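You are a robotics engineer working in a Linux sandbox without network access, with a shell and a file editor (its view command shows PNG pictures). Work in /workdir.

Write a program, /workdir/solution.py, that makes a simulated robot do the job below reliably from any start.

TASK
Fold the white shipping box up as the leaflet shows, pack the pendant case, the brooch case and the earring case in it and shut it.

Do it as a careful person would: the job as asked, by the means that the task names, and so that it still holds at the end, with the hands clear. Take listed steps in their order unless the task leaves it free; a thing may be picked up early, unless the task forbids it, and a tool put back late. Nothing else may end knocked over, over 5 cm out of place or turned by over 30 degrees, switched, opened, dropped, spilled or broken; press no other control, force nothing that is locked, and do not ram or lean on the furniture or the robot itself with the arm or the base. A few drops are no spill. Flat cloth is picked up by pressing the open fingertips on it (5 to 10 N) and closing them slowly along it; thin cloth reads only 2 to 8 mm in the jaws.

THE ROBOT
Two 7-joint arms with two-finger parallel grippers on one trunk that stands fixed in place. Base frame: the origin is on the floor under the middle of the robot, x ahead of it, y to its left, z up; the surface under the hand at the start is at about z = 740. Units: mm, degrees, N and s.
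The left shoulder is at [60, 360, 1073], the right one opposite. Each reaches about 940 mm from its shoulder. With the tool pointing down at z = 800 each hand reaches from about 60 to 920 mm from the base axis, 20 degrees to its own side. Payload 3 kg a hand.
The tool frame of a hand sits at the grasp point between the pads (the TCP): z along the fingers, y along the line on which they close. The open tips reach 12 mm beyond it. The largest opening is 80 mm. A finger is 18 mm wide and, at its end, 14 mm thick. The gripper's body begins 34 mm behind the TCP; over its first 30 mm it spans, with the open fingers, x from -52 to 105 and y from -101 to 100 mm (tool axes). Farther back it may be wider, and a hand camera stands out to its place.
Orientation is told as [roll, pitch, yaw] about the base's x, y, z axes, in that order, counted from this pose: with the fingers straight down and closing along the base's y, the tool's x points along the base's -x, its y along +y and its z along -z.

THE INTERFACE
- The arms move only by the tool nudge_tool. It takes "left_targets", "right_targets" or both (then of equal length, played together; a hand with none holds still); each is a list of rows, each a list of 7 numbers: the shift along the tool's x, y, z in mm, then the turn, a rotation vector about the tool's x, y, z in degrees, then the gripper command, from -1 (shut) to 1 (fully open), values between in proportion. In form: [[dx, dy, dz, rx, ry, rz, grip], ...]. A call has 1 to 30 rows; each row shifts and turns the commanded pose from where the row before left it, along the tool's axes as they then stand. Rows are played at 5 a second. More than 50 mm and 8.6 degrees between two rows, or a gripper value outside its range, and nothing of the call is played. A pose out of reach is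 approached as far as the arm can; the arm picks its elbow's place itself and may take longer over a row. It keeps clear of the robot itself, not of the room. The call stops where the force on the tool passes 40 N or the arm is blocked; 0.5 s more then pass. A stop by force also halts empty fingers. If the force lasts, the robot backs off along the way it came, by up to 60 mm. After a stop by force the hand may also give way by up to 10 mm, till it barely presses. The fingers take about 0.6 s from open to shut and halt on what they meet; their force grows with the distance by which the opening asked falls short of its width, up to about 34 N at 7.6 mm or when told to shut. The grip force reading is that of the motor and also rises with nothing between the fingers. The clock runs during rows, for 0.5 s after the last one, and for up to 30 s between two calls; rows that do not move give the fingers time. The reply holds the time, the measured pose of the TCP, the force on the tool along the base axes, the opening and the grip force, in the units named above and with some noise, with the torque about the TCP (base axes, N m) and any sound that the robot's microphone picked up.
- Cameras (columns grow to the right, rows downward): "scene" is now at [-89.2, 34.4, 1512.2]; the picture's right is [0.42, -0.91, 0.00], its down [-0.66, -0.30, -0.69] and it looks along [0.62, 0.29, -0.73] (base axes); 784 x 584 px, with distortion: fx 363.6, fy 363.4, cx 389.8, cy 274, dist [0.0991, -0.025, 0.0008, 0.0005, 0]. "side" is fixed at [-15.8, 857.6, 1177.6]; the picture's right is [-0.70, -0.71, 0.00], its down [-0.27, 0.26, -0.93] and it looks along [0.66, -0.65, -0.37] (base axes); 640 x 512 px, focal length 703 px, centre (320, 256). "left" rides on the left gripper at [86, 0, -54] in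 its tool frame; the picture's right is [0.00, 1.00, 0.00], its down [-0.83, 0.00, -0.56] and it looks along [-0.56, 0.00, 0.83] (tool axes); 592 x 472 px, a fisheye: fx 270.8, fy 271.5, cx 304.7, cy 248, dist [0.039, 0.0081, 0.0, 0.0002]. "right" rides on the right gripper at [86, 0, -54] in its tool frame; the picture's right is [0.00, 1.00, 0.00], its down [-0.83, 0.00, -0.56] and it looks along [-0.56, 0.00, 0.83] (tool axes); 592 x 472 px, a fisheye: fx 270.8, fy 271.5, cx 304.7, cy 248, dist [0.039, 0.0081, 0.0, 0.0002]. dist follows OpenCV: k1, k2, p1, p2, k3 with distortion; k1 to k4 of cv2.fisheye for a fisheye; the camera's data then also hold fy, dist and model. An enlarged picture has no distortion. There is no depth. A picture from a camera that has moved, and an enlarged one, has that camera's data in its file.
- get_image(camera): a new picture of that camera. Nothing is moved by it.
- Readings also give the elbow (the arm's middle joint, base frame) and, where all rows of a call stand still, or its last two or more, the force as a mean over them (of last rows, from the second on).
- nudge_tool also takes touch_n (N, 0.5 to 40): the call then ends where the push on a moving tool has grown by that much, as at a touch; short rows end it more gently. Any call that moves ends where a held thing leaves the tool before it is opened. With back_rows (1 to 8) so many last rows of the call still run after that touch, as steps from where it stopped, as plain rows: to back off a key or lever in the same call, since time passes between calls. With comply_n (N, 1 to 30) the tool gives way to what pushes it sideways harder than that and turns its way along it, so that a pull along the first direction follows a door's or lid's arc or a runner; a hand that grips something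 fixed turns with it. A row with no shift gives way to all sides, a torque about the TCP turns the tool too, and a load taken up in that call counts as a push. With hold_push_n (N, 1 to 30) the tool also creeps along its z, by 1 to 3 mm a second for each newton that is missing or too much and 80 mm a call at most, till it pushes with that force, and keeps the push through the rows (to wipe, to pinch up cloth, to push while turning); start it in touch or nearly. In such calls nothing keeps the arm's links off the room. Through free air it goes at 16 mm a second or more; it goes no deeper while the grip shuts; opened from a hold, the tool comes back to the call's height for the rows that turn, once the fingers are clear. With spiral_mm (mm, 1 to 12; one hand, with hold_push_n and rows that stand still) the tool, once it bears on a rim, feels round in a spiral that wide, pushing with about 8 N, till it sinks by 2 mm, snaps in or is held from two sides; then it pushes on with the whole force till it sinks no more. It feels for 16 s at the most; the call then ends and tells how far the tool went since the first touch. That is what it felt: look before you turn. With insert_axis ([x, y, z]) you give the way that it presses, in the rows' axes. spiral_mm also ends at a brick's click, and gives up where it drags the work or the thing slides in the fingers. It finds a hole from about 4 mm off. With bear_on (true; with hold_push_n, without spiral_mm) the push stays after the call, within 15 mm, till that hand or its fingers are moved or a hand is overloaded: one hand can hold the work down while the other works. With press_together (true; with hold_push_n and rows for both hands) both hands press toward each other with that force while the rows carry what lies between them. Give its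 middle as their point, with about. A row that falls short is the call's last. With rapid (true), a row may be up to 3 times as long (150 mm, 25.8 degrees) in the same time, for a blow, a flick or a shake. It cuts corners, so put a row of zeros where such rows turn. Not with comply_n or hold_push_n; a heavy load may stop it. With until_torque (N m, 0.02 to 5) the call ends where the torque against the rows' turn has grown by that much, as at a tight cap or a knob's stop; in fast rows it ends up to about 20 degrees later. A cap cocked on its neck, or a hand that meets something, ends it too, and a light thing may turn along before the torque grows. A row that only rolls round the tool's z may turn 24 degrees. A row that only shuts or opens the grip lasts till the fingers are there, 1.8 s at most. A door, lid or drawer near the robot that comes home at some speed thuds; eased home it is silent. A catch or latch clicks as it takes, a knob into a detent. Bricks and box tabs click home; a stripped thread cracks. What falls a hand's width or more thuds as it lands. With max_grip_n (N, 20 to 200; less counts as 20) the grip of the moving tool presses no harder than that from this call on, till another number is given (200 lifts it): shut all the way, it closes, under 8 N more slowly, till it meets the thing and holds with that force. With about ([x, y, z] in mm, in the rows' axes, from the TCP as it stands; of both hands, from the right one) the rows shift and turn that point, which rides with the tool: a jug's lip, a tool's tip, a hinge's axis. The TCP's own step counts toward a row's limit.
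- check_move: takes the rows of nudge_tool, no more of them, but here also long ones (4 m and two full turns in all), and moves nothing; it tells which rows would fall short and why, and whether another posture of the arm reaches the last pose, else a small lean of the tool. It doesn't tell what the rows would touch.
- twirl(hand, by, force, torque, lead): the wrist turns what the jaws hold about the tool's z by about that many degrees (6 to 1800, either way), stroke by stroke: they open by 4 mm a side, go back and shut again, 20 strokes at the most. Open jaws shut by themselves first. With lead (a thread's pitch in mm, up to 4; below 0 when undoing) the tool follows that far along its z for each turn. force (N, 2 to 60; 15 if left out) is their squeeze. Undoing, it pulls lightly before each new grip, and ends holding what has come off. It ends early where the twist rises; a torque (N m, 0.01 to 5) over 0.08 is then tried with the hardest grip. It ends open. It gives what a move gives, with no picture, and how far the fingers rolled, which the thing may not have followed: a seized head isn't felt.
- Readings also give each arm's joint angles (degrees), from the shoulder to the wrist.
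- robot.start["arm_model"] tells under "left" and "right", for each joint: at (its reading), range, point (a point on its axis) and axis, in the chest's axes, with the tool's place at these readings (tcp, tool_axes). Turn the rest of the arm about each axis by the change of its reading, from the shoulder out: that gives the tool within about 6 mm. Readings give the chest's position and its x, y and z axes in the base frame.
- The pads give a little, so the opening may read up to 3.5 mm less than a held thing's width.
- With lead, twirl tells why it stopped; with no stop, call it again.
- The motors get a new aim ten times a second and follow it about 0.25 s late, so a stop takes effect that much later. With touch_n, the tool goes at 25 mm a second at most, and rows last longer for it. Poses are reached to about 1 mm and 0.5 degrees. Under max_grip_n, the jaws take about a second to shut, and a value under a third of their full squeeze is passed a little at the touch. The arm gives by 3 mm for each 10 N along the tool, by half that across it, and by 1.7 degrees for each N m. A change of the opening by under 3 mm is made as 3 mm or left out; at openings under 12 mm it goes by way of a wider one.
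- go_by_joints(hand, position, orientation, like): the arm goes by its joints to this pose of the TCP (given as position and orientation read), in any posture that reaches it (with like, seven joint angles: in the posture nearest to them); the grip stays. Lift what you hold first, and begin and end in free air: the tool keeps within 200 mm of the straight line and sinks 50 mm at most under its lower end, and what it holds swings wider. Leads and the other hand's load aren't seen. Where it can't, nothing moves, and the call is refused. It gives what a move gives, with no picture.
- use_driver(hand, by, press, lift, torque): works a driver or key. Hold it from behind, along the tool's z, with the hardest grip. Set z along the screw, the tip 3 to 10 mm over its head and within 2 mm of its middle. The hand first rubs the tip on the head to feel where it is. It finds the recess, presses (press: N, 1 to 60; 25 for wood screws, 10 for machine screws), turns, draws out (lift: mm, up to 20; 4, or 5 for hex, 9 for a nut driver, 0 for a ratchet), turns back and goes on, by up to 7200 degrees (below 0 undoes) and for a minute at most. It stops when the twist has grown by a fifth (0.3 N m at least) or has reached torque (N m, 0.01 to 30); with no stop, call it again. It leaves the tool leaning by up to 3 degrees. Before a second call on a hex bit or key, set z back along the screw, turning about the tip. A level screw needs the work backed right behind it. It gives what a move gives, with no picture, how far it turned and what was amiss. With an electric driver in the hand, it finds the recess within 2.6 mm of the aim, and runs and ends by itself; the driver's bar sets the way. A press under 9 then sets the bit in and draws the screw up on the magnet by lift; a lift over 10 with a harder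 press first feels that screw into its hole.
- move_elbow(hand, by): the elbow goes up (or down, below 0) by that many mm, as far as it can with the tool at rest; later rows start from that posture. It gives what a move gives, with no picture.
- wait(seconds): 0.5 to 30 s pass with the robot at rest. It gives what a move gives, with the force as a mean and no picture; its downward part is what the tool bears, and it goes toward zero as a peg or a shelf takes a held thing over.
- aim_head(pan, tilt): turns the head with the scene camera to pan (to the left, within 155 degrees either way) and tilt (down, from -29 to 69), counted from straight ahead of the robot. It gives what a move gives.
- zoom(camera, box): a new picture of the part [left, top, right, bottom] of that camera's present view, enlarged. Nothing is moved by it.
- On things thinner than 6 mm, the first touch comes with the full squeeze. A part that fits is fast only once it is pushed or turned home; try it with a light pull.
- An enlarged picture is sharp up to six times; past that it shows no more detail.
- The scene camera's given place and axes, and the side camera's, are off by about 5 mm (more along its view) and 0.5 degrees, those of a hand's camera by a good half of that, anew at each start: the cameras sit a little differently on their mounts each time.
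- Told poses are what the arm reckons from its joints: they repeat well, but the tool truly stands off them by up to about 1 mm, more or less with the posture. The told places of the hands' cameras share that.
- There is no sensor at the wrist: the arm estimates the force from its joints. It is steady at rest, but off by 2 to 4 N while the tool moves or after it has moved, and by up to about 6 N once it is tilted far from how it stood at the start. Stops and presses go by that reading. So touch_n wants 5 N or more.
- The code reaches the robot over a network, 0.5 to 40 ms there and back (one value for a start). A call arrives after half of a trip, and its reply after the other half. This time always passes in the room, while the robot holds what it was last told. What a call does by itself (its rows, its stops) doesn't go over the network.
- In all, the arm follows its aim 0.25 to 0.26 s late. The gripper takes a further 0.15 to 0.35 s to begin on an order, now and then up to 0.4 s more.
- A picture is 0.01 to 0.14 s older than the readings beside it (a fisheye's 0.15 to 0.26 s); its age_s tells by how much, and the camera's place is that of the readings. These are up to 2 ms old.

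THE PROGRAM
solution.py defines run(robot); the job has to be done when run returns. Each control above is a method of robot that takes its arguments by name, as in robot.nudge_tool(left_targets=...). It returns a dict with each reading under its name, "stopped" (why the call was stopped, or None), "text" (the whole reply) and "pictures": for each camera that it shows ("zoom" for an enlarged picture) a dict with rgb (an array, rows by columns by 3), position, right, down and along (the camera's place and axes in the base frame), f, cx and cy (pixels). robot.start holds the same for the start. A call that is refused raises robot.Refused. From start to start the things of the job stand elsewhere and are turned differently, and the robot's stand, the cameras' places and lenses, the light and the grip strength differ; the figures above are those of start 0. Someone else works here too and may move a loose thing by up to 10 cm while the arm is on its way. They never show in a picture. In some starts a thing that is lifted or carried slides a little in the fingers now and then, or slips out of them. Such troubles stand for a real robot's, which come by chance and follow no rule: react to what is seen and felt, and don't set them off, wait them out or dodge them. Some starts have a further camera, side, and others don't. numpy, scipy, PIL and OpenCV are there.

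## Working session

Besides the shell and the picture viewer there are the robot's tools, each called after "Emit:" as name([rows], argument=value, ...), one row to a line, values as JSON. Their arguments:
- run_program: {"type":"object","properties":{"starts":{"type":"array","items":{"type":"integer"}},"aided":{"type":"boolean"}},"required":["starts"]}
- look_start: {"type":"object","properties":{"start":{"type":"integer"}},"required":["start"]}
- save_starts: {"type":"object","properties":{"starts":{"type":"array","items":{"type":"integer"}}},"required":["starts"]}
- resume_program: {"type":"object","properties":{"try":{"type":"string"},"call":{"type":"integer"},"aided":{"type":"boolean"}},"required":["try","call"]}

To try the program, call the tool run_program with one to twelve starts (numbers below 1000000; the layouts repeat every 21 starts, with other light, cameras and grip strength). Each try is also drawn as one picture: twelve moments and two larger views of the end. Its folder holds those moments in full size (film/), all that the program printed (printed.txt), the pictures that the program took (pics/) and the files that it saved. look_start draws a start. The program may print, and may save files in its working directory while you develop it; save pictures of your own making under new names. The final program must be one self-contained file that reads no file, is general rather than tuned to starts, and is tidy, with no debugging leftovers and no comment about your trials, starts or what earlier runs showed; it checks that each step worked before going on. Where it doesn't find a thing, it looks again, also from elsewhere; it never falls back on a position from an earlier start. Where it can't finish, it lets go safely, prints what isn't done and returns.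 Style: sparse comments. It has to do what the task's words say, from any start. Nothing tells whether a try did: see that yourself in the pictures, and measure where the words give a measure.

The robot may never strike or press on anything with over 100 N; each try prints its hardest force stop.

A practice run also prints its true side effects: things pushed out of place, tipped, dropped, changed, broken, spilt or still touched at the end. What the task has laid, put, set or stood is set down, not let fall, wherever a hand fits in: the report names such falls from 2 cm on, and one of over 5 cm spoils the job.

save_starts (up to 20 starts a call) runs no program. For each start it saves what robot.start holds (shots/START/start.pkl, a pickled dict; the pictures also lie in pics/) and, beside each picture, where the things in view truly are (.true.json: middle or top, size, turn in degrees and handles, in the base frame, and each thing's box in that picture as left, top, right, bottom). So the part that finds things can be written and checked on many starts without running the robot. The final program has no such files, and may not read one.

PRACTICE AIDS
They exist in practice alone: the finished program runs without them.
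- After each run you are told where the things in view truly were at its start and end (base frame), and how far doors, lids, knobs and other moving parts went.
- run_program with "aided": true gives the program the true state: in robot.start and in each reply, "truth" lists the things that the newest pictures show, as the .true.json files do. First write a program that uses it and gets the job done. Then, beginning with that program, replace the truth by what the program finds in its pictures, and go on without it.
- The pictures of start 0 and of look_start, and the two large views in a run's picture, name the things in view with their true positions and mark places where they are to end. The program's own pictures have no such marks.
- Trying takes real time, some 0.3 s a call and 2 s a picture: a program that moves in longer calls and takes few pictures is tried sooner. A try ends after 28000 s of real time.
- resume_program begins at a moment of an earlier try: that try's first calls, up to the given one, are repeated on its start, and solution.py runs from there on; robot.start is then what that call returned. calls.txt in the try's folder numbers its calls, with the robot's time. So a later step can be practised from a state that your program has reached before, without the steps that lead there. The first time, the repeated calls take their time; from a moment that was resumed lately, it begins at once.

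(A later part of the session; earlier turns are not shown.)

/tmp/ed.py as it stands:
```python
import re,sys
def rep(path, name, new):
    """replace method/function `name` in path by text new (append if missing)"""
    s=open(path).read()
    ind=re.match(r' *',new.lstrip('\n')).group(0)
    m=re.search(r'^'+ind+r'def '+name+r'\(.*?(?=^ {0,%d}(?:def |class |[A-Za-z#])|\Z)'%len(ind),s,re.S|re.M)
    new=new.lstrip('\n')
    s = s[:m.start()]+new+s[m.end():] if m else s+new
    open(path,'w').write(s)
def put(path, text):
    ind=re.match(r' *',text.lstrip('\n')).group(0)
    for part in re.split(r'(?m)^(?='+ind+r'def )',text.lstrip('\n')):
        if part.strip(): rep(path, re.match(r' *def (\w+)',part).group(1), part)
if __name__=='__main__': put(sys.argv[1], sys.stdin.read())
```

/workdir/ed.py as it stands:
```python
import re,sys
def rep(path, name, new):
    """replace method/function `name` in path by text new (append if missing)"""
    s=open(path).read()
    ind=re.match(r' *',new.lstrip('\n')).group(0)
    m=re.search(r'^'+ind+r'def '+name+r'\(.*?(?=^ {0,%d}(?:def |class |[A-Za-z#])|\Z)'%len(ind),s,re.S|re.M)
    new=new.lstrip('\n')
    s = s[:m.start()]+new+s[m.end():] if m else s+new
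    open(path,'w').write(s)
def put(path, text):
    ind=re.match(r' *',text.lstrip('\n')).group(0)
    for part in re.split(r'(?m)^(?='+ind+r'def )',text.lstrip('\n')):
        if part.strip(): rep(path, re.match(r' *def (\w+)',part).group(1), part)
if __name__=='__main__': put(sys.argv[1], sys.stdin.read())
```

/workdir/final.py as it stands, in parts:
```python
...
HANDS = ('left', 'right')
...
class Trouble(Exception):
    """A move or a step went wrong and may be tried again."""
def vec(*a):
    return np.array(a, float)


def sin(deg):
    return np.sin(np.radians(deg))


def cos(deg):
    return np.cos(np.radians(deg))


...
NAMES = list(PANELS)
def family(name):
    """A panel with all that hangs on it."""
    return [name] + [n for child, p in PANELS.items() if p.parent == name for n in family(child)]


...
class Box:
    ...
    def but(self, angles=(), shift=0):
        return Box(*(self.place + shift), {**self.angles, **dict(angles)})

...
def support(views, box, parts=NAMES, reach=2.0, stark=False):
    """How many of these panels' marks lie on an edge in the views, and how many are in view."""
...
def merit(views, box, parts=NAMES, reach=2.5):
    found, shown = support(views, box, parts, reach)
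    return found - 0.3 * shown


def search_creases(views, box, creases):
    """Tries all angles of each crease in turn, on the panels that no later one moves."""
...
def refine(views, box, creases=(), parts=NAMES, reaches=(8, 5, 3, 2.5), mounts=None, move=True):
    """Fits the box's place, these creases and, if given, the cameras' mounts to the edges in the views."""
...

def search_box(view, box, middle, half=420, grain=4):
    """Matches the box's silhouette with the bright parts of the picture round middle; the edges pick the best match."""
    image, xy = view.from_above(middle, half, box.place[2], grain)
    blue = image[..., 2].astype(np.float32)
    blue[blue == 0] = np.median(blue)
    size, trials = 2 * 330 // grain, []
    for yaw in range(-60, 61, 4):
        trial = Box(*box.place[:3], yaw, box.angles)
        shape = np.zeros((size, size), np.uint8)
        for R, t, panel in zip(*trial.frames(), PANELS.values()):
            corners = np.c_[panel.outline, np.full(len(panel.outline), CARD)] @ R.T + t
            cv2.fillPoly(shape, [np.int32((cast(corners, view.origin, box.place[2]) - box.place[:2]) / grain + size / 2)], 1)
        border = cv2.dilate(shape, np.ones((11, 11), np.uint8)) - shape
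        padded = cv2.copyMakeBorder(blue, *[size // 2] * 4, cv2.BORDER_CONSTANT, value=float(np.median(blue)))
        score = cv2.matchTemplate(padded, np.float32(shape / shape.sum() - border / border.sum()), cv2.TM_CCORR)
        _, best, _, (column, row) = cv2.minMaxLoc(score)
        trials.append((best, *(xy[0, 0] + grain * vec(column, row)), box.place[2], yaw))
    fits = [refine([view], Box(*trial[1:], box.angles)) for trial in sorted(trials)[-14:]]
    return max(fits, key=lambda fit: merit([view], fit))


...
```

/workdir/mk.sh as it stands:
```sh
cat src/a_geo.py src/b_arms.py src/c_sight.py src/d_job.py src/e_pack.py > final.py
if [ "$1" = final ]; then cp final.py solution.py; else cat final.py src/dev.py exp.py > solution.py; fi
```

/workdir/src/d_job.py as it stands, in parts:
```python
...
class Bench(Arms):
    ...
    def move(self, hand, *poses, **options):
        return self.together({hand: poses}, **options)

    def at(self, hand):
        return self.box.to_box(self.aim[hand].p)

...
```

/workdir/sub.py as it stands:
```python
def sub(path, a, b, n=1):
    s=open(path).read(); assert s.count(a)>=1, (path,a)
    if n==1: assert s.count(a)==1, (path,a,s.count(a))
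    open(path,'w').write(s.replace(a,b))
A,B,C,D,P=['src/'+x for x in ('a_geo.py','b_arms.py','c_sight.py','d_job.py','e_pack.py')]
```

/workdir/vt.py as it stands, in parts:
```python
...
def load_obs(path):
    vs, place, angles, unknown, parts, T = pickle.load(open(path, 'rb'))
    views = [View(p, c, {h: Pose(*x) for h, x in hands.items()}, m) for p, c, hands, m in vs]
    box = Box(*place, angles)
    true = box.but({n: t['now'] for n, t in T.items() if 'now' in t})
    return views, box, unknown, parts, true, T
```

View /workdir/v/a.png

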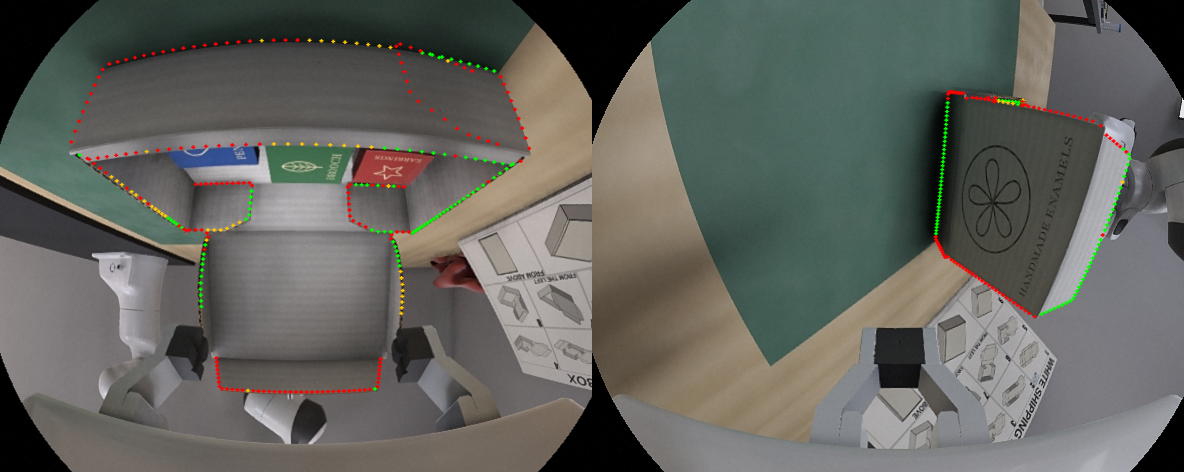

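```bash
cd /workdir; python3 - <<'E'
from sub import *
sub(C,"def search_box(",'''def search_near(views, box, unknown=(), parts=NAMES):
    """The best place within a few centimetres, judged by the panels that these creases don't move."""
    steady = [n for n in parts if not any(n in family(crease) for crease in unknown)]
    fits = [refine(views, box.but(shift=vec(x, y, 0, 0)), parts=steady, reaches=(12, 8, 5))
            for x, y in product(range(-32, 33, 16), repeat=2)]
    return max(fits, key=lambda fit: merit(views, fit, steady, 4))


def fit_box(views, box, unknown, parts):
    """The fitted box, how many of its stark marks lie on an edge, and their share."""
    box = search_creases(views, box, unknown)
    loose = [n for n in parts if n in unknown or abs(box.angles.get(n, 0)) > 3]
    box = refine(views, box, loose, parts, (6, 4, 3, 2.5))
    found, shown = support(views, box, parts, 3, stark=True)
    return box, found, found / max(shown, 70)


def search_box(''')
E
python3 ed.py src/d_job.py <<'E'
    def observe(self, *unknown, parts=NAMES, views=None):
        """Updates the box from the hands' cameras; these creases may stand at any angle. Gives their angles."""
        views, before = views or self.views(), self.box
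        box, found, share = fit_box(views, before, unknown, parts)
        if share < 0.65:
            other = fit_box(views, search_near(views, before, unknown, parts), unknown, parts)
            if other[1] > 1.2 * found and other[2] > share + 0.1:
                box, found, share = other
        if share < 0.38:
            raise Trouble('the box is not where it was')
        self.box = box
        if np.linalg.norm(box.place[:2] - before.place[:2]) > 15 and min(self.at(h)[2] for h in HANDS) < 180:
            raise Trouble('the box has moved')
        return [box.angles[name] for name in unknown]

    def fix(self, views, *unknown):
        """Observes the box where its place is known only roughly."""
        self.box = search_near(views, self.box, unknown)
        if not self.calibrated:
            self.box = refine(views, self.box, mounts=self.mounts, reaches=(6, 4, 3))
        self.observe(*unknown, views=views)

E
sh mk.sh; cat > t11.py <<'E'
from vt import *
import glob,collections,multiprocessing as mp
def one(f):
    views, box, u, parts, true, T = load_obs(f)
    b=T.get('')
    if not b or b['tilt']: return None
    goal=vec(*b['centre'][:2]); rng=np.random.default_rng(hash(f)%1000); res=[]
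    for d in (0,25):
        a=rng.uniform(0,6.28); before=box.but(shift=vec(d*np.cos(a),d*np.sin(a),0,rng.uniform(-2,2)*(d>0)))
        bx,found,share=fit_box(views,before,u,parts); first=share
        if share<0.65:
            o=fit_box(views,search_near(views,before,u,parts),u,parts)
            if o[1]>1.2*found and o[2]>share+0.1: bx,found,share=o
        e=np.linalg.norm(bx.place[:2]-goal)
        res.append(('lost' if share<0.38 else 'ok' if e<5 else 'WRONG',round(share,2),round(e)))
    return f,res
fs=sorted(glob.glob('runs/080_start4[379]/obs*.pkl')+glob.glob('runs/087*/obs*.pkl')+glob.glob('runs/080_*/obs1[2-9]*.pkl'))
R=[r for r in mp.Pool(4).map(one,sorted(set(fs))) if r]
for k in (0,1):
    print(collections.Counter(r[1][k][0] for r in R)); print([(r[0][5:].replace('_start','/').replace('obs','')[:-4],*r[1][k][1:]) for r in R if r[1][k][0]=='WRONG' or k==0 and r[1][k][0]=='lost'][:10])
print(sorted((float(r[1][0][1]),r[0][5:].replace('_start','/').replace('obs','')[:-4]) for r in R)[:14])
E
nproc; time OMP_NUM_THREADS=1 python3 t11.py | sed 's/np.float64//g'
```

```text
2
Counter({'ok': 195})
[]
Counter({'ok': 192, 'WRONG': 3})
[('080/46/144', (0.52), 17), ('087/46/006', (0.58), 14), ('087/46/023', (0.63), 15)]
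[(0.45, '080/47/096'), (0.49, '080/46/130'), (0.49, '080/47/146'), (0.52, '080/54/132'), (0.59, '080/46/151'), (0.6, '080/43/132'), (0.6, '080/47/126'), (0.6, '087/46/025'), (0.62, '087/46/017'), (0.63, '080/47/114'), (0.63, '080/52/132'), (0.64, '080/47/120'), (0.64, '087/46/013'), (0.64, '087/46/021')]
real	3m8.022s
user	6m2.022s
sys	0m0.518s
```

```bash
cd /workdir; cat mk.sh; cat exp.py; wc -l src/*.py final.py; ls
```

```text
cat src/a_geo.py src/b_arms.py src/c_sight.py src/d_job.py src/e_pack.py > final.py
if [ "$1" = final ]; then cp final.py solution.py; else cat final.py src/dev.py exp.py > solution.py; fi
def run(robot):
    j = Dev(robot)
    j.restore(([502.48, 117.13, 740.64, 0.01], {'front': 88.0, 'rim': 77.5, 'inner': 118.8, 'back': 42.8, 'lid': 0.2, 'flap': 62.4, 'near side': 90.0, 'near wing': 96.8, 'near front ear': 80.7, 'near back ear': 94.3, 'far side': 90.1, 'far wing': 94.7, 'far front ear': 81.1, 'far back ear': 92.7}, {'left': [2.16, -2.68, -3.84, 0.07, -0.12, 0.4], 'right': [-0.89, 0.29, 0.74, 0.05, -0.1, 0.27]}), [])
    j.clicks = 2
    real = j.move
    stops = [lambda h, p: h == 'right' and len(p) == 3, lambda h, p: h == 'left' and len(p) == 2 and abs(p[1].p[2] - 90) < 40 and p[1].R is not None and j.at('right')[1] > -100]
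    def move(hand, *poses, **k):
        if stops and stops[0](hand, poses) and k.get('step') == 5:
            stops.pop(0); j.true('break', 'lid', 'back', 'flap'); raise Trouble('injected')
        return real(hand, *poses, **k)
    j.move = move
    j.do(14, 14, retry=True)
    j.finish()
    64 src/a_geo.py
   117 src/b_arms.py
   401 src/c_sight.py
   572 src/d_job.py
    95 src/dev.py
   275 src/e_pack.py
  1429 final.py
  2953 total
__pycache__
brk.txt
drop.txt
ed.py
exp.py
final.py
mk.sh
old
pics
rs.py
runs
shots
solution.py
src
start0
sub.py
t1.py
t10.py
t11.py
t2.py
t3.py
t4.py
t5.py
t6.py
t7.py
t8.py
t9.py
tc.py
tc2.py
tc3.py
tc4.py
te.py
tf.py
tf2.py
tj.py
tj2.py
tk.py
tools.py
ts.py
v
vt.py
zs.sh
```

```bash
cd /workdir; cat src/a_geo.py src/b_arms.py
```

```text
"""Folds the shipping box, packs the three cases and shuts the lid.

Places on the box are (u, v, z) in mm from the middle of its base: v toward the front wall,
u away from the robot. A hand's attitude is a yaw, then a lean about u (positive: hand toward -v).
"""
import re
from collections import namedtuple
from contextlib import suppress
from functools import partial
from itertools import product

import cv2
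import numpy as np
from scipy.optimize import least_squares
from scipy.spatial.transform import Rotation

HANDS = ('left', 'right')
SIDE = {'left': 1, 'right': -1}
TIP = 12.0          # fingertips beyond the TCP
FINGER = 13.5       # thickness of a fingertip
STIFFNESS = 2.7     # N for each mm that the arm gives
CARD = 1.5          # half the card's thickness
TABLE = 740.0


class Trouble(Exception):
    """A move or a step went wrong and may be tried again."""


def vec(*a):
    return np.array(a, float)


def sin(deg):
    return np.sin(np.radians(deg))


def cos(deg):
    return np.cos(np.radians(deg))


def unit(a):
    return a / (np.linalg.norm(a, axis=-1, keepdims=True) + 1e-12)


def turn(rotvec):
    return Rotation.from_rotvec(rotvec, degrees=True).as_matrix()


def turn_of(R):
    return Rotation.from_matrix(R).as_rotvec(degrees=True)


def wrap(deg, period=360):
    return (deg + period / 2) % period - period / 2


UP = vec(0, 0, 1)
DOWNWARD = np.diag([-1.0, 1.0, -1.0])


def attitude(yaw, lean=0):
    return turn([lean, 0, 0]) @ turn([0, 0, yaw]) @ DOWNWARD


Pose = namedtuple('Pose', 'p R width', defaults=(None, None))


class Arms:
    """Absolute poses in the base frame on top of the robot's relative rows."""

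    def __init__(self, robot):
        self.robot = robot
        self.reply = robot.start
        self.aim = {h: self.pose(h) for h in HANDS}
        self.readings = dict.fromkeys(HANDS, 0)
        self.pressing = {}
        self.clicks = 0

    def pose(self, hand):
        R = Rotation.from_euler('xyz', self.reply[hand + '_orientation'], degrees=True).as_matrix()
        width = float(np.clip(self.reply[hand + '_grip_width'], 0, 80))
        return Pose(vec(*self.reply[hand + '_position']), R @ DOWNWARD, width)

    def force(self, hand):
        return vec(*self.reply[hand + '_contact_force'])

    def wait(self, seconds):
        self.reply = self.robot.wait(seconds=seconds)

    def tuck_elbow(self):
        """The right elbow drifts out toward the wall; this swings it back while the hand stays."""
        joints = vec(*self.reply['right_joint angles'])
        if self.reply['right_elbow'][1] > -340 or abs(joints[2]) < 15:
            return
        p, R, _ = self.aim['right']
        orientation = Rotation.from_matrix(R @ DOWNWARD).as_euler('xyz', degrees=True)
        like = joints + (joints[2] + 10 * np.sign(joints[1])) * vec(1, 0, -1, 0, 0, 0, 0)
        with suppress(self.robot.Refused):
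            self.reply = self.robot.go_by_joints(hand='right', position=p.tolist(), orientation=orientation.tolist(), like=like.tolist())
        if self.reply['stopped']:
            why = self.reply['stopped']
            self._take_stop()
            raise Trouble(why)

    def _rows(self, paths, step, angle, jaws):
        """The rows through each hand's poses, and the pose after each row."""
        rows, poses = {h: [] for h in paths}, {h: [] for h in paths}
        now = {h: self.aim[h] for h in paths}
        for goals in zip(*paths.values()):
            goal = {h: Pose(*(a if b is None else b for a, b in zip(now[h], g))) for h, g in zip(paths, goals)}
            swing = {h: turn_of(now[h].R.T @ goal[h].R) for h in paths}
            length = max(max(np.linalg.norm(goal[h].p - now[h].p) / step, np.linalg.norm(swing[h]) / angle,
                             abs(goal[h].width - now[h].width) // jaws) for h in paths)
            n = max(1, int(np.ceil(length - 1e-6)))
            for h in paths:
                first = now[h]
                for part in np.arange(1, n + 1) / n:
                    p, R, _ = now[h]
                    shift = np.round(R.T @ (first.p + (goal[h].p - first.p) * part - p), 1)
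                    twist = np.round(turn_of(R.T @ first.R @ turn(swing[h] * part)), 1)
                    width = first.width + (goal[h].width - first.width) * part
                    now[h] = Pose(p + R @ shift, R @ turn(twist), width)
                    rows[h].append([float(x) for x in (*shift, *twist, np.clip(width / 40 - 1, -1, 1))])
                    poses[h].append(now[h])
        return rows, poses

    def _trim(self, hand):
        """In free air the reading tells where the aim stands."""
        self.readings[hand] += 1
        gain = max(1 / self.readings[hand], 0.35)
        aim, real = self.aim[hand], self.pose(hand)
        self.aim[hand] = Pose(aim.p + gain * (real.p - aim.p), aim.R @ turn(gain * turn_of(aim.R.T @ real.R)), aim.width)

    def _take_stop(self):
        """A stop sets both aims to the measured poses, so a holding hand has to press anew."""
        for hand in HANDS:
            self.aim[hand] = self.pose(hand)._replace(width=self.aim[hand].width)
            self.readings[hand] = 0
        for hand, pose in list(self.pressing.items()):
            self.play({hand: [pose]}, step=2.5)
            self.pressing[hand] = pose

    def play(self, paths, step=30, angle=6, jaws=80, settle=0, free=False, carrying=False, tuck=False, resumes=6, **options):
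        """Moves through poses (None keeps a value). Tells whether a touch that was asked for ended the move."""
        for hand in paths:
            self.pressing.pop(hand, None)
        rows, poses = self._rows(paths, step, angle, jaws)
        for h in paths:
            rows[h] += [[0.0] * 6 + rows[h][-1][6:]] * settle
            poses[h] += poses[h][-1:] * settle
        count, batch = len(rows[h]), 6 if tuck else 30
        for first in range(0, count, batch):
            if tuck:
                self.tuck_elbow()
            self.reply = self.robot.nudge_tool(**{h + '_targets': rows[h][first:first + batch] for h in paths}, **options)
            self.clicks += self.reply['text'].count('click')
            why = self.reply['stopped']
            row = re.search(r'row (\d+)', why or '')
            last = min(first + (int(row.group(1)) if row else 1 if why else batch), count) - 1
            for h in paths:
                self.aim[h] = poses[h][last]
            if why:
                self._take_stop()
                # card that passes between shut fingers is reported as a lost grip
                if 'left the tool' in why and resumes and not carrying:
                    rest = {h: poses[h][last:] for h in paths}
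                    return self.play(rest, min(step * 1.1, 48), min(angle * 1.1, 8.3), free=free, resumes=resumes - 1, **options)
                if 'touch_n' in options and 'was asked' in why:
                    return True
                raise Trouble(why)
            if 'out of reach' in self.reply['text']:
                self._take_stop()
                raise Trouble('a pose is out of reach')
        if tuck:
            self.tuck_elbow()
        if free:
            for hand in paths:
                self._trim(hand)
        return False
```

```bash
cd /workdir; cat src/c_sight.py
```

```text
Panel = namedtuple('Panel', 'parent hinge out outline')


def both_ways(half):
    return half + [(-u, v) for u, v in reversed(half)]


def make_panels():
    """The die cut: each panel's parent, a point of its crease, the way it runs from there, and its outline."""
    panels = {
        'base': Panel(None, None, None, both_ways([(96.5, -71.5), (96.5, 71.5)])),
        'front': Panel('base', (0, 72), (0, 1), both_ways([(97.4, 72), (97.4, 120)])),
        'rim': Panel('front', (0, 120), (0, 1), both_ways([(94, 120), (94, 126)])),
        'inner': Panel('rim', (0, 126), (0, 1), both_ways([(94, 126), (91, 172.7)])),
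        'back': Panel('base', (0, -72), (0, -1), both_ways([(96.5, -72), (96.5, -120)])),
        'lid': Panel('back', (0, -120), (0, -1), both_ways([(92, -120), (92, -253)])),
        'flap': Panel('lid', (0, -253), (0, -1), both_ways([(87.3, -253), (75.3, -292.2)])),
    }
    wing = [(0, 6), (7, 7), (15, 12), (23, 20), (31, 33), (39.9, 49), (39.9, 110.7), (0, 126)]
    for k, side in ((-1, 'near'), (1, 'far')):
        panels[side + ' side'] = Panel('base', (k * 97, 0), (k, 0),
                                       [(k * 97, -70), (k * 144.5, -70), (k * 144.5, 70), (k * 97, 70)])
        panels[side + ' wing'] = Panel('lid', (k * 92, -120), (k, 0), [(k * (92 + d), -120 - s) for d, s in wing])
        for m, end, length in ((1, 'front', 60.5), (-1, 'back', 55.7)):
            ear = [(3, 0), (3, length), (35, length), (45.7, length - 21), (45.7, 0)]
            panels[f'{side} {end} ear'] = Panel(side + ' side', (k * 97, m * 68), (0, m),
                                                [(k * (97 + a), m * (68 + r)) for a, r in ear])
    return panels


PANELS = make_panels()
NAMES = list(PANELS)


def family(name):
    """A panel with all that hangs on it."""
    return [name] + [n for child, p in PANELS.items() if p.parent == name for n in family(child)]


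def make_marks(spacing=5.0):
    """Points on cut edges, creases and slots: panel, panel across the crease or -1, place, outward direction."""
    def off_segment(p, a, b):
        return np.linalg.norm(p - a - np.clip((p - a) @ (b - a) / ((b - a) @ (b - a)), 0, 1) * (b - a))

    marks = []
    for name, panel in PANELS.items():
        corners = np.array(panel.outline, float)
        creases = [np.array(p.outline, float)[[0, -1]] for p in PANELS.values() if p.parent == name]
        for a, b in zip(corners, np.roll(corners, -1, 0)):
            out = unit(vec(b[1] - a[1], a[0] - b[0]))
            out *= np.sign(out @ (a - corners.mean(0)))
            crease = panel.parent and max(abs((c - panel.hinge) @ panel.out) for c in (a, b)) < 0.1
            n = int(np.linalg.norm(b - a) / spacing)
            for part in (np.arange(n) + 0.5) / max(n, 1):
                p = a + (b - a) * part
                if all(off_segment(p, *c) > 2.6 for c in creases):
                    marks.append((NAMES.index(name), NAMES.index(panel.parent) if crease else -1, *p, CARD, *out, 0))
    for u in (*np.arange(-69, -38, spacing), *np.arange(39, 70, spacing)):
        marks += [(0, -1, u, 63, CARD, 0, 1, 0), (0, -1, u, 67, CARD, 0, -1, 0)]
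    marks = np.array(marks)
    return marks[:, 0].astype(int), marks[:, 1].astype(int), marks[:, 2:5], marks[:, 5:]


MARK_PANEL, MARK_ACROSS, MARK_PLACE, MARK_OUT = make_marks()


class Box:
    """Where the box lies, and how far each crease is folded."""

    def __init__(self, x, y, z, yaw, angles=None):
        self.place = vec(x, y, z, yaw)
        self.angles = dict(angles or dict.fromkeys(NAMES[1:], 0.0))

    def but(self, angles=(), shift=0):
        return Box(*(self.place + shift), {**self.angles, **dict(angles)})

    @property
    def axes(self):
        return turn([0, 0, self.place[3]])

    def to_base(self, p):
        return self.place[:3] + self.axes @ np.asarray(p, float)

    def to_box(self, p):
        return self.axes.T @ (p - self.place[:3])

    def frames(self):
        """Rotations and shifts that take each panel from the flat blank to the base frame."""
        axes = np.array([(p.out[1], -p.out[0], 0) for p in list(PANELS.values())[1:]], float)
        folds = turn(axes * np.array([self.angles[n] for n in NAMES[1:]])[:, None])
        R, t = [self.axes], [self.place[:3]]
        for name, fold in zip(NAMES[1:], folds):
            k, hinge = NAMES.index(PANELS[name].parent), vec(*PANELS[name].hinge, CARD)
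            R.append(R[k] @ fold)
            t.append(t[k] + R[k] @ (hinge - fold @ hinge))
        return np.array(R), np.array(t)


def hand_blocks(width, own):
    """Boxes round a hand's parts, in its tool frame."""
    y = width / 2
    blocks = [((-12, s * y - 2 - 16 * (s < 0), -8), (12, s * y + 2 + 16 * (s > 0), 14)) for s in (-1, 1)]
    blocks += [((-14, s * y - 2 - 28 * (s < 0), -36), (14, s * y + 2 + 28 * (s > 0), -4)) for s in (-1, 1)]
    blocks += [((-24, -104, -108), (24, 104, -32))]
    if not own:
        blocks += [((-56, -35, -110), (0, 35, -43)), ((0, -24, -110), (113, 24, -47)), ((-60, -60, -330), (60, 60, -105))]
    return np.array(blocks, float)


class View:
    """A picture with its camera, and the hands that hide parts of it."""

    def __init__(self, picture, camera='scene', hands=None, mount=np.zeros(6)):
        self.picture, self.camera, self.hands = picture, camera, hands or {}
        self.rgb = np.ascontiguousarray(picture['rgb'])
        self.blue = cv2.GaussianBlur(self.rgb[..., 2].astype(np.float32), (0, 0), 0.7)
        self.set_mount(mount)

    def set_mount(self, mount):
        """Corrects the told pose by a shift and a turn in the camera's own axes."""
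        axes = np.array([self.picture[k] for k in ('right', 'down', 'along')], float)
        self.origin = self.picture['position'] + mount[:3] @ axes
        self.axes = turn(mount[3:]) @ axes

    def project(self, points):
        c = self.picture
        x, y, z = np.moveaxis((points - self.origin) @ self.axes.T, -1, 0)
        k = c.get('dist')
        if c.get('model') == 'fisheye':
            r = np.hypot(x, y) + 1e-9
            t = np.arctan2(r, z)
            scale = t * np.polyval([*k[::-1], 1], t * t) / r
            a, b = x * scale, y * scale
        else:
            a, b = x / np.maximum(z, 1), y / np.maximum(z, 1)
            if k is not None:
                r2 = np.minimum(a * a + b * b, 3)
                scale = np.polyval([k[4], k[1], k[0], 1], r2)
                a, b = (a * scale + 2 * k[2] * a * b + k[3] * (r2 + 2 * a * a),
                        b * scale + 2 * k[3] * a * b + k[2] * (r2 + 2 * b * b))
        return np.stack([a * c['f'] + c['cx'], b * c.get('fy', c['f']) + c['cy']], -1)

    def shows(self, points):
        """Which points are in the picture and not behind a hand."""
        pixels = self.project(points)
        size = self.blue.shape[::-1]
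        seen = np.all((pixels > 6) & (pixels < np.subtract(size, 7)), -1)
        seen &= unit(points - self.origin) @ self.axes[2] > cos(61)
        for hand, (p, R, width) in self.hands.items():
            start, rays = (self.origin - p) @ R, (points - self.origin) @ R
            ends = (hand_blocks(width, hand == self.camera)[:, :, None] - start) / (rays + 1e-9)
            enter, leave = ends.min(1).max(-1), ends.max(1).min(-1)
            seen &= ~np.any((enter < leave) & (enter < 1) & (leave > 0), 0)
        return seen

    def sample(self, image, pixels):
        pixels = pixels.astype(np.float32)
        return cv2.remap(image, pixels[..., 0], pixels[..., 1], cv2.INTER_LINEAR, borderMode=cv2.BORDER_REPLICATE)

    def from_above(self, middle, half, z, grain):
        """The picture as a map of the plane at height z, with the base x and y of its pixels."""
        ticks = np.arange(-half, half, grain)
        xy = np.stack(np.meshgrid(middle[0] + ticks, middle[1] + ticks), -1)
        points = np.dstack([xy, np.full(xy.shape[:2], z)])
        seen = self.shows(points.reshape(-1, 3)).reshape(xy.shape[:2])
        return self.sample(self.rgb, self.project(points)) * seen[..., None].astype(np.uint8), xy


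def mark_points(frames, origin, marks):
    """Where marks lie on the outline seen from origin, their way out of it, and which of them make an edge."""
    R, t = frames
    own, across = MARK_PANEL[marks], MARK_ACROSS[marks]
    middle = np.einsum('nij,nj->ni', R[own], MARK_PLACE[marks]) + t[own]
    out, normal = np.einsum('nij,nj->ni', R[own], MARK_OUT[marks]), R[own][:, :, 2]
    ray = unit(origin - middle)
    facing = np.sum(normal * ray, 1, keepdims=True)
    aside = unit(np.cross(np.cross(out, normal), ray))
    aside *= np.sign(np.sum(aside * out, 1, keepdims=True))
    crease = across >= 0
    beyond = np.sum(np.einsum('nij,nj->ni', R[across], MARK_OUT[marks]) * aside, 1)
    edge = np.where(crease, beyond < -0.05, np.abs(facing[:, 0]) > 0.1)
    return middle + CARD * np.where(crease[:, None], aside, normal * np.sign(facing)), aside, edge


def behind_card(frames, origin, points):
    hidden = np.zeros(len(points), bool)
    for R, t, panel in zip(*frames, PANELS.values()):
        start, rays = (origin - t) @ R, (points - origin) @ R
        part = (CARD - start[2]) / (rays[:, 2] + 1e-9)
        hit = start[:2] + part[:, None] * rays[:, :2]
        corners = np.array(panel.outline, float)
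        sides, to_hit = np.roll(corners, -1, 0) - corners, hit[:, None] - corners
        left = sides[:, 0] * to_hit[..., 1] - sides[:, 1] * to_hit[..., 0] > 0
        hidden |= (left.all(1) | ~left.any(1)) & (part > 0) & (part < 0.995)
    return hidden


def visible_marks(view, frames, parts, stark=False):
    """The marks of these panels that the view shows, their pixels and their outward directions in the picture.

    Stark marks are those that stand out against the table.
    """
    marks = np.flatnonzero(np.isin(MARK_PANEL, [NAMES.index(n) for n in parts]))
    points, aside, edge = mark_points(frames, view.origin, marks)
    seen = edge & view.shows(points) & ~behind_card(frames, view.origin, points)
    if stark:
        z = frames[1][0][2] - 1
        ground = np.c_[cast(points + 3 * aside, view.origin, z), np.full(len(points), z)]
        seen &= (points[:, 2] < view.origin[2] - 10) & view.shows(ground) & ~behind_card(frames, view.origin, ground)
    marks, points, aside = marks[seen], points[seen], aside[seen]
    pixels = view.project(points)
    R = frames[0][MARK_PANEL[marks]]
    along = unit(view.project(points + np.cross(np.einsum('nij,nj->ni', R, MARK_OUT[marks]), R[:, :, 2])) - pixels)
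    normals = along[:, ::-1] * [1, -1]
    return marks, pixels, normals * np.sign(np.sum(normals * (view.project(points + aside) - pixels), 1, keepdims=True))


def find_edges(view, pixels, normals, reach):
    """The offset and strength of the nearest clear step from bright to dark along each normal."""
    if not len(pixels):
        return np.zeros(0), np.zeros(0)
    offsets = np.arange(-reach - 1, reach + 1.1, 0.5)
    line = view.sample(view.blue, pixels[:, None] + offsets[:, None] * normals[:, None])
    step = (line[:, :-4] - line[:, 4:]) / (line.max(1, keepdims=True) + 20)
    offsets = offsets[2:-2]
    peak = (step[:, 1:-1] >= step[:, :-2]) & (step[:, 1:-1] > step[:, 2:])
    merit = peak * np.clip(step[:, 1:-1], 0, 0.3) * (1 - 0.5 * (offsets[1:-1] / reach) ** 2)
    k, rows = merit.argmax(1) + 1, np.arange(len(pixels))
    before, top, after = step[rows, k - 1], step[rows, k], step[rows, k + 1]
    fine = np.clip((after - before) / (2 * np.maximum(2 * top - before - after, 1e-6)), -0.5, 0.5)
    return offsets[k] + fine / 2, np.where(merit.max(1) > 0, np.clip((top - 0.03) / 0.12, 0, 1), 0)


def support(views, box, parts=NAMES, reach=2.0, stark=False):
    """How many of these panels' marks lie on an edge in the views, and how many are in view."""
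    frames, found, shown = box.frames(), 0, 0
    for view in views:
        marks, pixels, normals = visible_marks(view, frames, parts, stark)
        offset, strength = find_edges(view, pixels, normals, reach)
        found += np.sum(strength * (1 - 0.5 * (offset / reach) ** 2))
        shown += len(marks)
    return found, shown


def merit(views, box, parts=NAMES, reach=2.5):
    found, shown = support(views, box, parts, reach)
    return found - 0.3 * shown


def search_creases(views, box, creases):
    """Tries all angles of each crease in turn, on the panels that no later one moves."""
    for k, name in enumerate(creases):
        parts = [n for n in family(name) if not any(n in family(later) for later in creases[k + 1:])]
        guess = box.angles[name]
        angle = max(np.arange(-45 if 'ear' in name else -6, 125, 2.5),
                    key=lambda a: merit(views, box.but({name: a}), parts) - abs(a - guess) / 15)
        box = box.but({name: angle})
    return box


def refine(views, box, creases=(), parts=NAMES, reaches=(8, 5, 3, 2.5), mounts=None, move=True):
    """Fits the box's place, these creases and, if given, the cameras' mounts to the edges in the views."""
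    creases, cameras = list(creases), list(mounts or ())
    spread = np.r_[np.multiply((20, 20, 0.01, 5), 1 if move else 1e-3), [4] * len(creases), [4, 4, 4, 0.6, 0.6, 0.6] * len(cameras)]

    def model(x):
        for view in views:
            if view.camera in cameras:
                view.set_mount(x[4 + len(creases):].reshape(-1, 6)[cameras.index(view.camera)])
        return box.but({n: box.angles[n] + a for n, a in zip(creases, x[4:])}, x[:4])

    x = np.zeros(len(spread))
    for reach in reaches:
        frames, matches = model(x).frames(), []
        for view in views:
            marks, pixels, normals = visible_marks(view, frames, parts)
            offset, strength = find_edges(view, pixels, normals, reach)
            matches.append((marks, normals, np.sum(pixels * normals, 1) + offset, strength))

        def misses(x):
            frames = model(x).frames()
            return np.concatenate([np.sum(view.project(mark_points(frames, view.origin, marks)[0]) * normals, 1) - goal
                                   for view, (marks, normals, goal, _) in zip(views, matches)])

        miss = misses(x)
        slopes = np.stack([(misses(x + d) - miss) / 0.01 for d in 0.01 * np.eye(len(x))], 1)
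        strength, change = np.concatenate([m[3] for m in matches]), np.zeros(len(x))
        for _ in range(10):
            weight = strength / (1 + ((miss + slopes @ change) / (reach / 3.5)) ** 2)
            weighted = slopes.T * weight
            change = -np.linalg.solve(weighted @ slopes + np.diag(spread ** -2.0), weighted @ miss + x / spread ** 2)
        x = x + change
    for k, camera in enumerate(cameras):
        mounts[camera] = x[4 + len(creases):].reshape(-1, 6)[k]
    return model(x)


def search_near(views, box, unknown=(), parts=NAMES):
    """The best place within a few centimetres, judged by the panels that these creases don't move."""
    steady = [n for n in parts if not any(n in family(crease) for crease in unknown)]
    fits = [refine(views, box.but(shift=vec(x, y, 0, 0)), parts=steady, reaches=(12, 8, 5))
            for x, y in product(range(-32, 33, 16), repeat=2)]
    return max(fits, key=lambda fit: merit(views, fit, steady, 4))


def fit_box(views, box, unknown, parts):
    """The fitted box, how many of its stark marks lie on an edge, and their share."""
    box = search_creases(views, box, unknown)
    loose = [n for n in parts if n in unknown or abs(box.angles.get(n, 0)) > 3]
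    box = refine(views, box, loose, parts, (6, 4, 3, 2.5))
    found, shown = support(views, box, parts, 3, stark=True)
    return box, found, found / max(shown, 70)


def search_box(view, box, middle, half=420, grain=4):
    """Matches the box's silhouette with the bright parts of the picture round middle; the edges pick the best match."""
    image, xy = view.from_above(middle, half, box.place[2], grain)
    blue = image[..., 2].astype(np.float32)
    blue[blue == 0] = np.median(blue)
    size, trials = 2 * 330 // grain, []
    for yaw in range(-60, 61, 4):
        trial = Box(*box.place[:3], yaw, box.angles)
        shape = np.zeros((size, size), np.uint8)
        for R, t, panel in zip(*trial.frames(), PANELS.values()):
            corners = np.c_[panel.outline, np.full(len(panel.outline), CARD)] @ R.T + t
            cv2.fillPoly(shape, [np.int32((cast(corners, view.origin, box.place[2]) - box.place[:2]) / grain + size / 2)], 1)
        border = cv2.dilate(shape, np.ones((11, 11), np.uint8)) - shape
        padded = cv2.copyMakeBorder(blue, *[size // 2] * 4, cv2.BORDER_CONSTANT, value=float(np.median(blue)))
        score = cv2.matchTemplate(padded, np.float32(shape / shape.sum() - border / border.sum()), cv2.TM_CCORR)
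        _, best, _, (column, row) = cv2.minMaxLoc(score)
        trials.append((best, *(xy[0, 0] + grain * vec(column, row)), box.place[2], yaw))
    fits = [refine([view], Box(*trial[1:], box.angles)) for trial in sorted(trials)[-14:]]
    return max(fits, key=lambda fit: merit([view], fit))


def cast(points, origin, z):
    """Where the rays from origin through the points meet the plane at height z."""
    rays = points - origin
    return origin[:2] + rays[..., :2] * (z - origin[2]) / rays[..., 2:]


Case = namedtuple('Case', 'name width channel tint')
CASES = (Case('pendant case', 54, 2, 0.17), Case('brooch case', 50, 1, 0.17), Case('earring case', 44, 0, 0.3))
CASE_HEIGHT = 20
CASE_LID = 10


def square(x, y, z, yaw, width):
    return vec(x, y, z) + width / 2 * vec((1, 1, 0), (-1, 1, 0), (-1, -1, 0), (1, -1, 0)) @ turn([0, 0, yaw]).T


def outside(points, corners):
    """How far points lie outside the convex hull of corners."""
    hull = corners[cv2.convexHull(np.float32(corners - corners.mean(0)), returnPoints=False)[:, 0]]
    sides, to_point = unit(np.roll(hull, -1, 0) - hull), points[:, None] - hull
    return np.max(to_point[..., 0] * sides[:, 1] - to_point[..., 1] * sides[:, 0], 1)


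def case_outline(view, case, near, half, strict=0.4):
    """The border of the patch of a case's colour and size that lies nearest to a point, on its level; or None.

    The patch needs the share strict of the case's full tint. Of all thresholds of the tint, the one is taken
    that moves the border least.
    """
    grain = max(0.5, half / 250)
    ticks = np.arange(-half, half, grain)
    points = np.stack(np.meshgrid(near[0] + ticks, near[1] + ticks, near[2]), -1)[:, :, 0]
    rgb = cv2.GaussianBlur(view.sample(view.rgb, view.project(points)).astype(np.float32), (0, 0), 1)
    own = rgb[..., case.channel]
    tint = (own - np.delete(rgb, case.channel, -1).max(-1)) / (own + 15)
    patches = []
    for level in np.arange(-0.15, 0.5, 0.025):
        for contour in cv2.findContours(np.uint8(tint > level), cv2.RETR_LIST, cv2.CHAIN_APPROX_NONE)[0]:
            if len(contour) * grain < 2 * case.width:
                continue
            sides = np.multiply(cv2.minAreaRect(contour)[1], grain / case.width)
            area = cv2.contourArea(contour) * (grain / case.width) ** 2
            if 0.75 < min(sides) and max(sides) < 1.6 and area > 0.7 * np.prod(sides):
                inner = cv2.fillPoly(np.zeros(tint.shape, np.uint8), [contour], 1) > 0
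                if np.percentile(tint[inner], 80) > max(strict * case.tint, level) + 0.04:
                    patches.append((area, points[contour[:, 0, 1], contour[:, 0, 0]]))
    if not patches:
        return None
    nearest = min((border.mean(0) for _, border in patches), key=lambda p: np.linalg.norm(p - near))
    areas, borders = zip(*[(a, b) for a, b in patches if np.linalg.norm(b.mean(0) - nearest) < case.width / 2])
    return borders[np.argmin(-np.gradient(areas))] if len(areas) > 1 else borders[0]


def fit_case(sightings, case, z):
    """The middle of a case's top and its yaw, from pairs of a camera's place and the border seen from there."""
    def misses(x):
        top, rows = square(*x[:4], case.width), [vec((x[2] - z) / 12, x[4] / 2)]
        for origin, border in sightings:
            pixel = np.linalg.norm(origin - border[0]) / 270
            corners = cast(np.r_[top, top - CASE_LID * UP], origin, border[0, 2])
            rows.append(np.tanh(outside(border[:, :2], corners) / pixel / 2 - x[4] / 2) * 8 / len(border) ** 0.5)
        return np.concatenate(rows)

    middle, _, yaw = cv2.minAreaRect(np.float32(sightings[-1][1][:, :2]))
    return least_squares(misses, vec(*middle, z, yaw, 0)).x[:4]
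```

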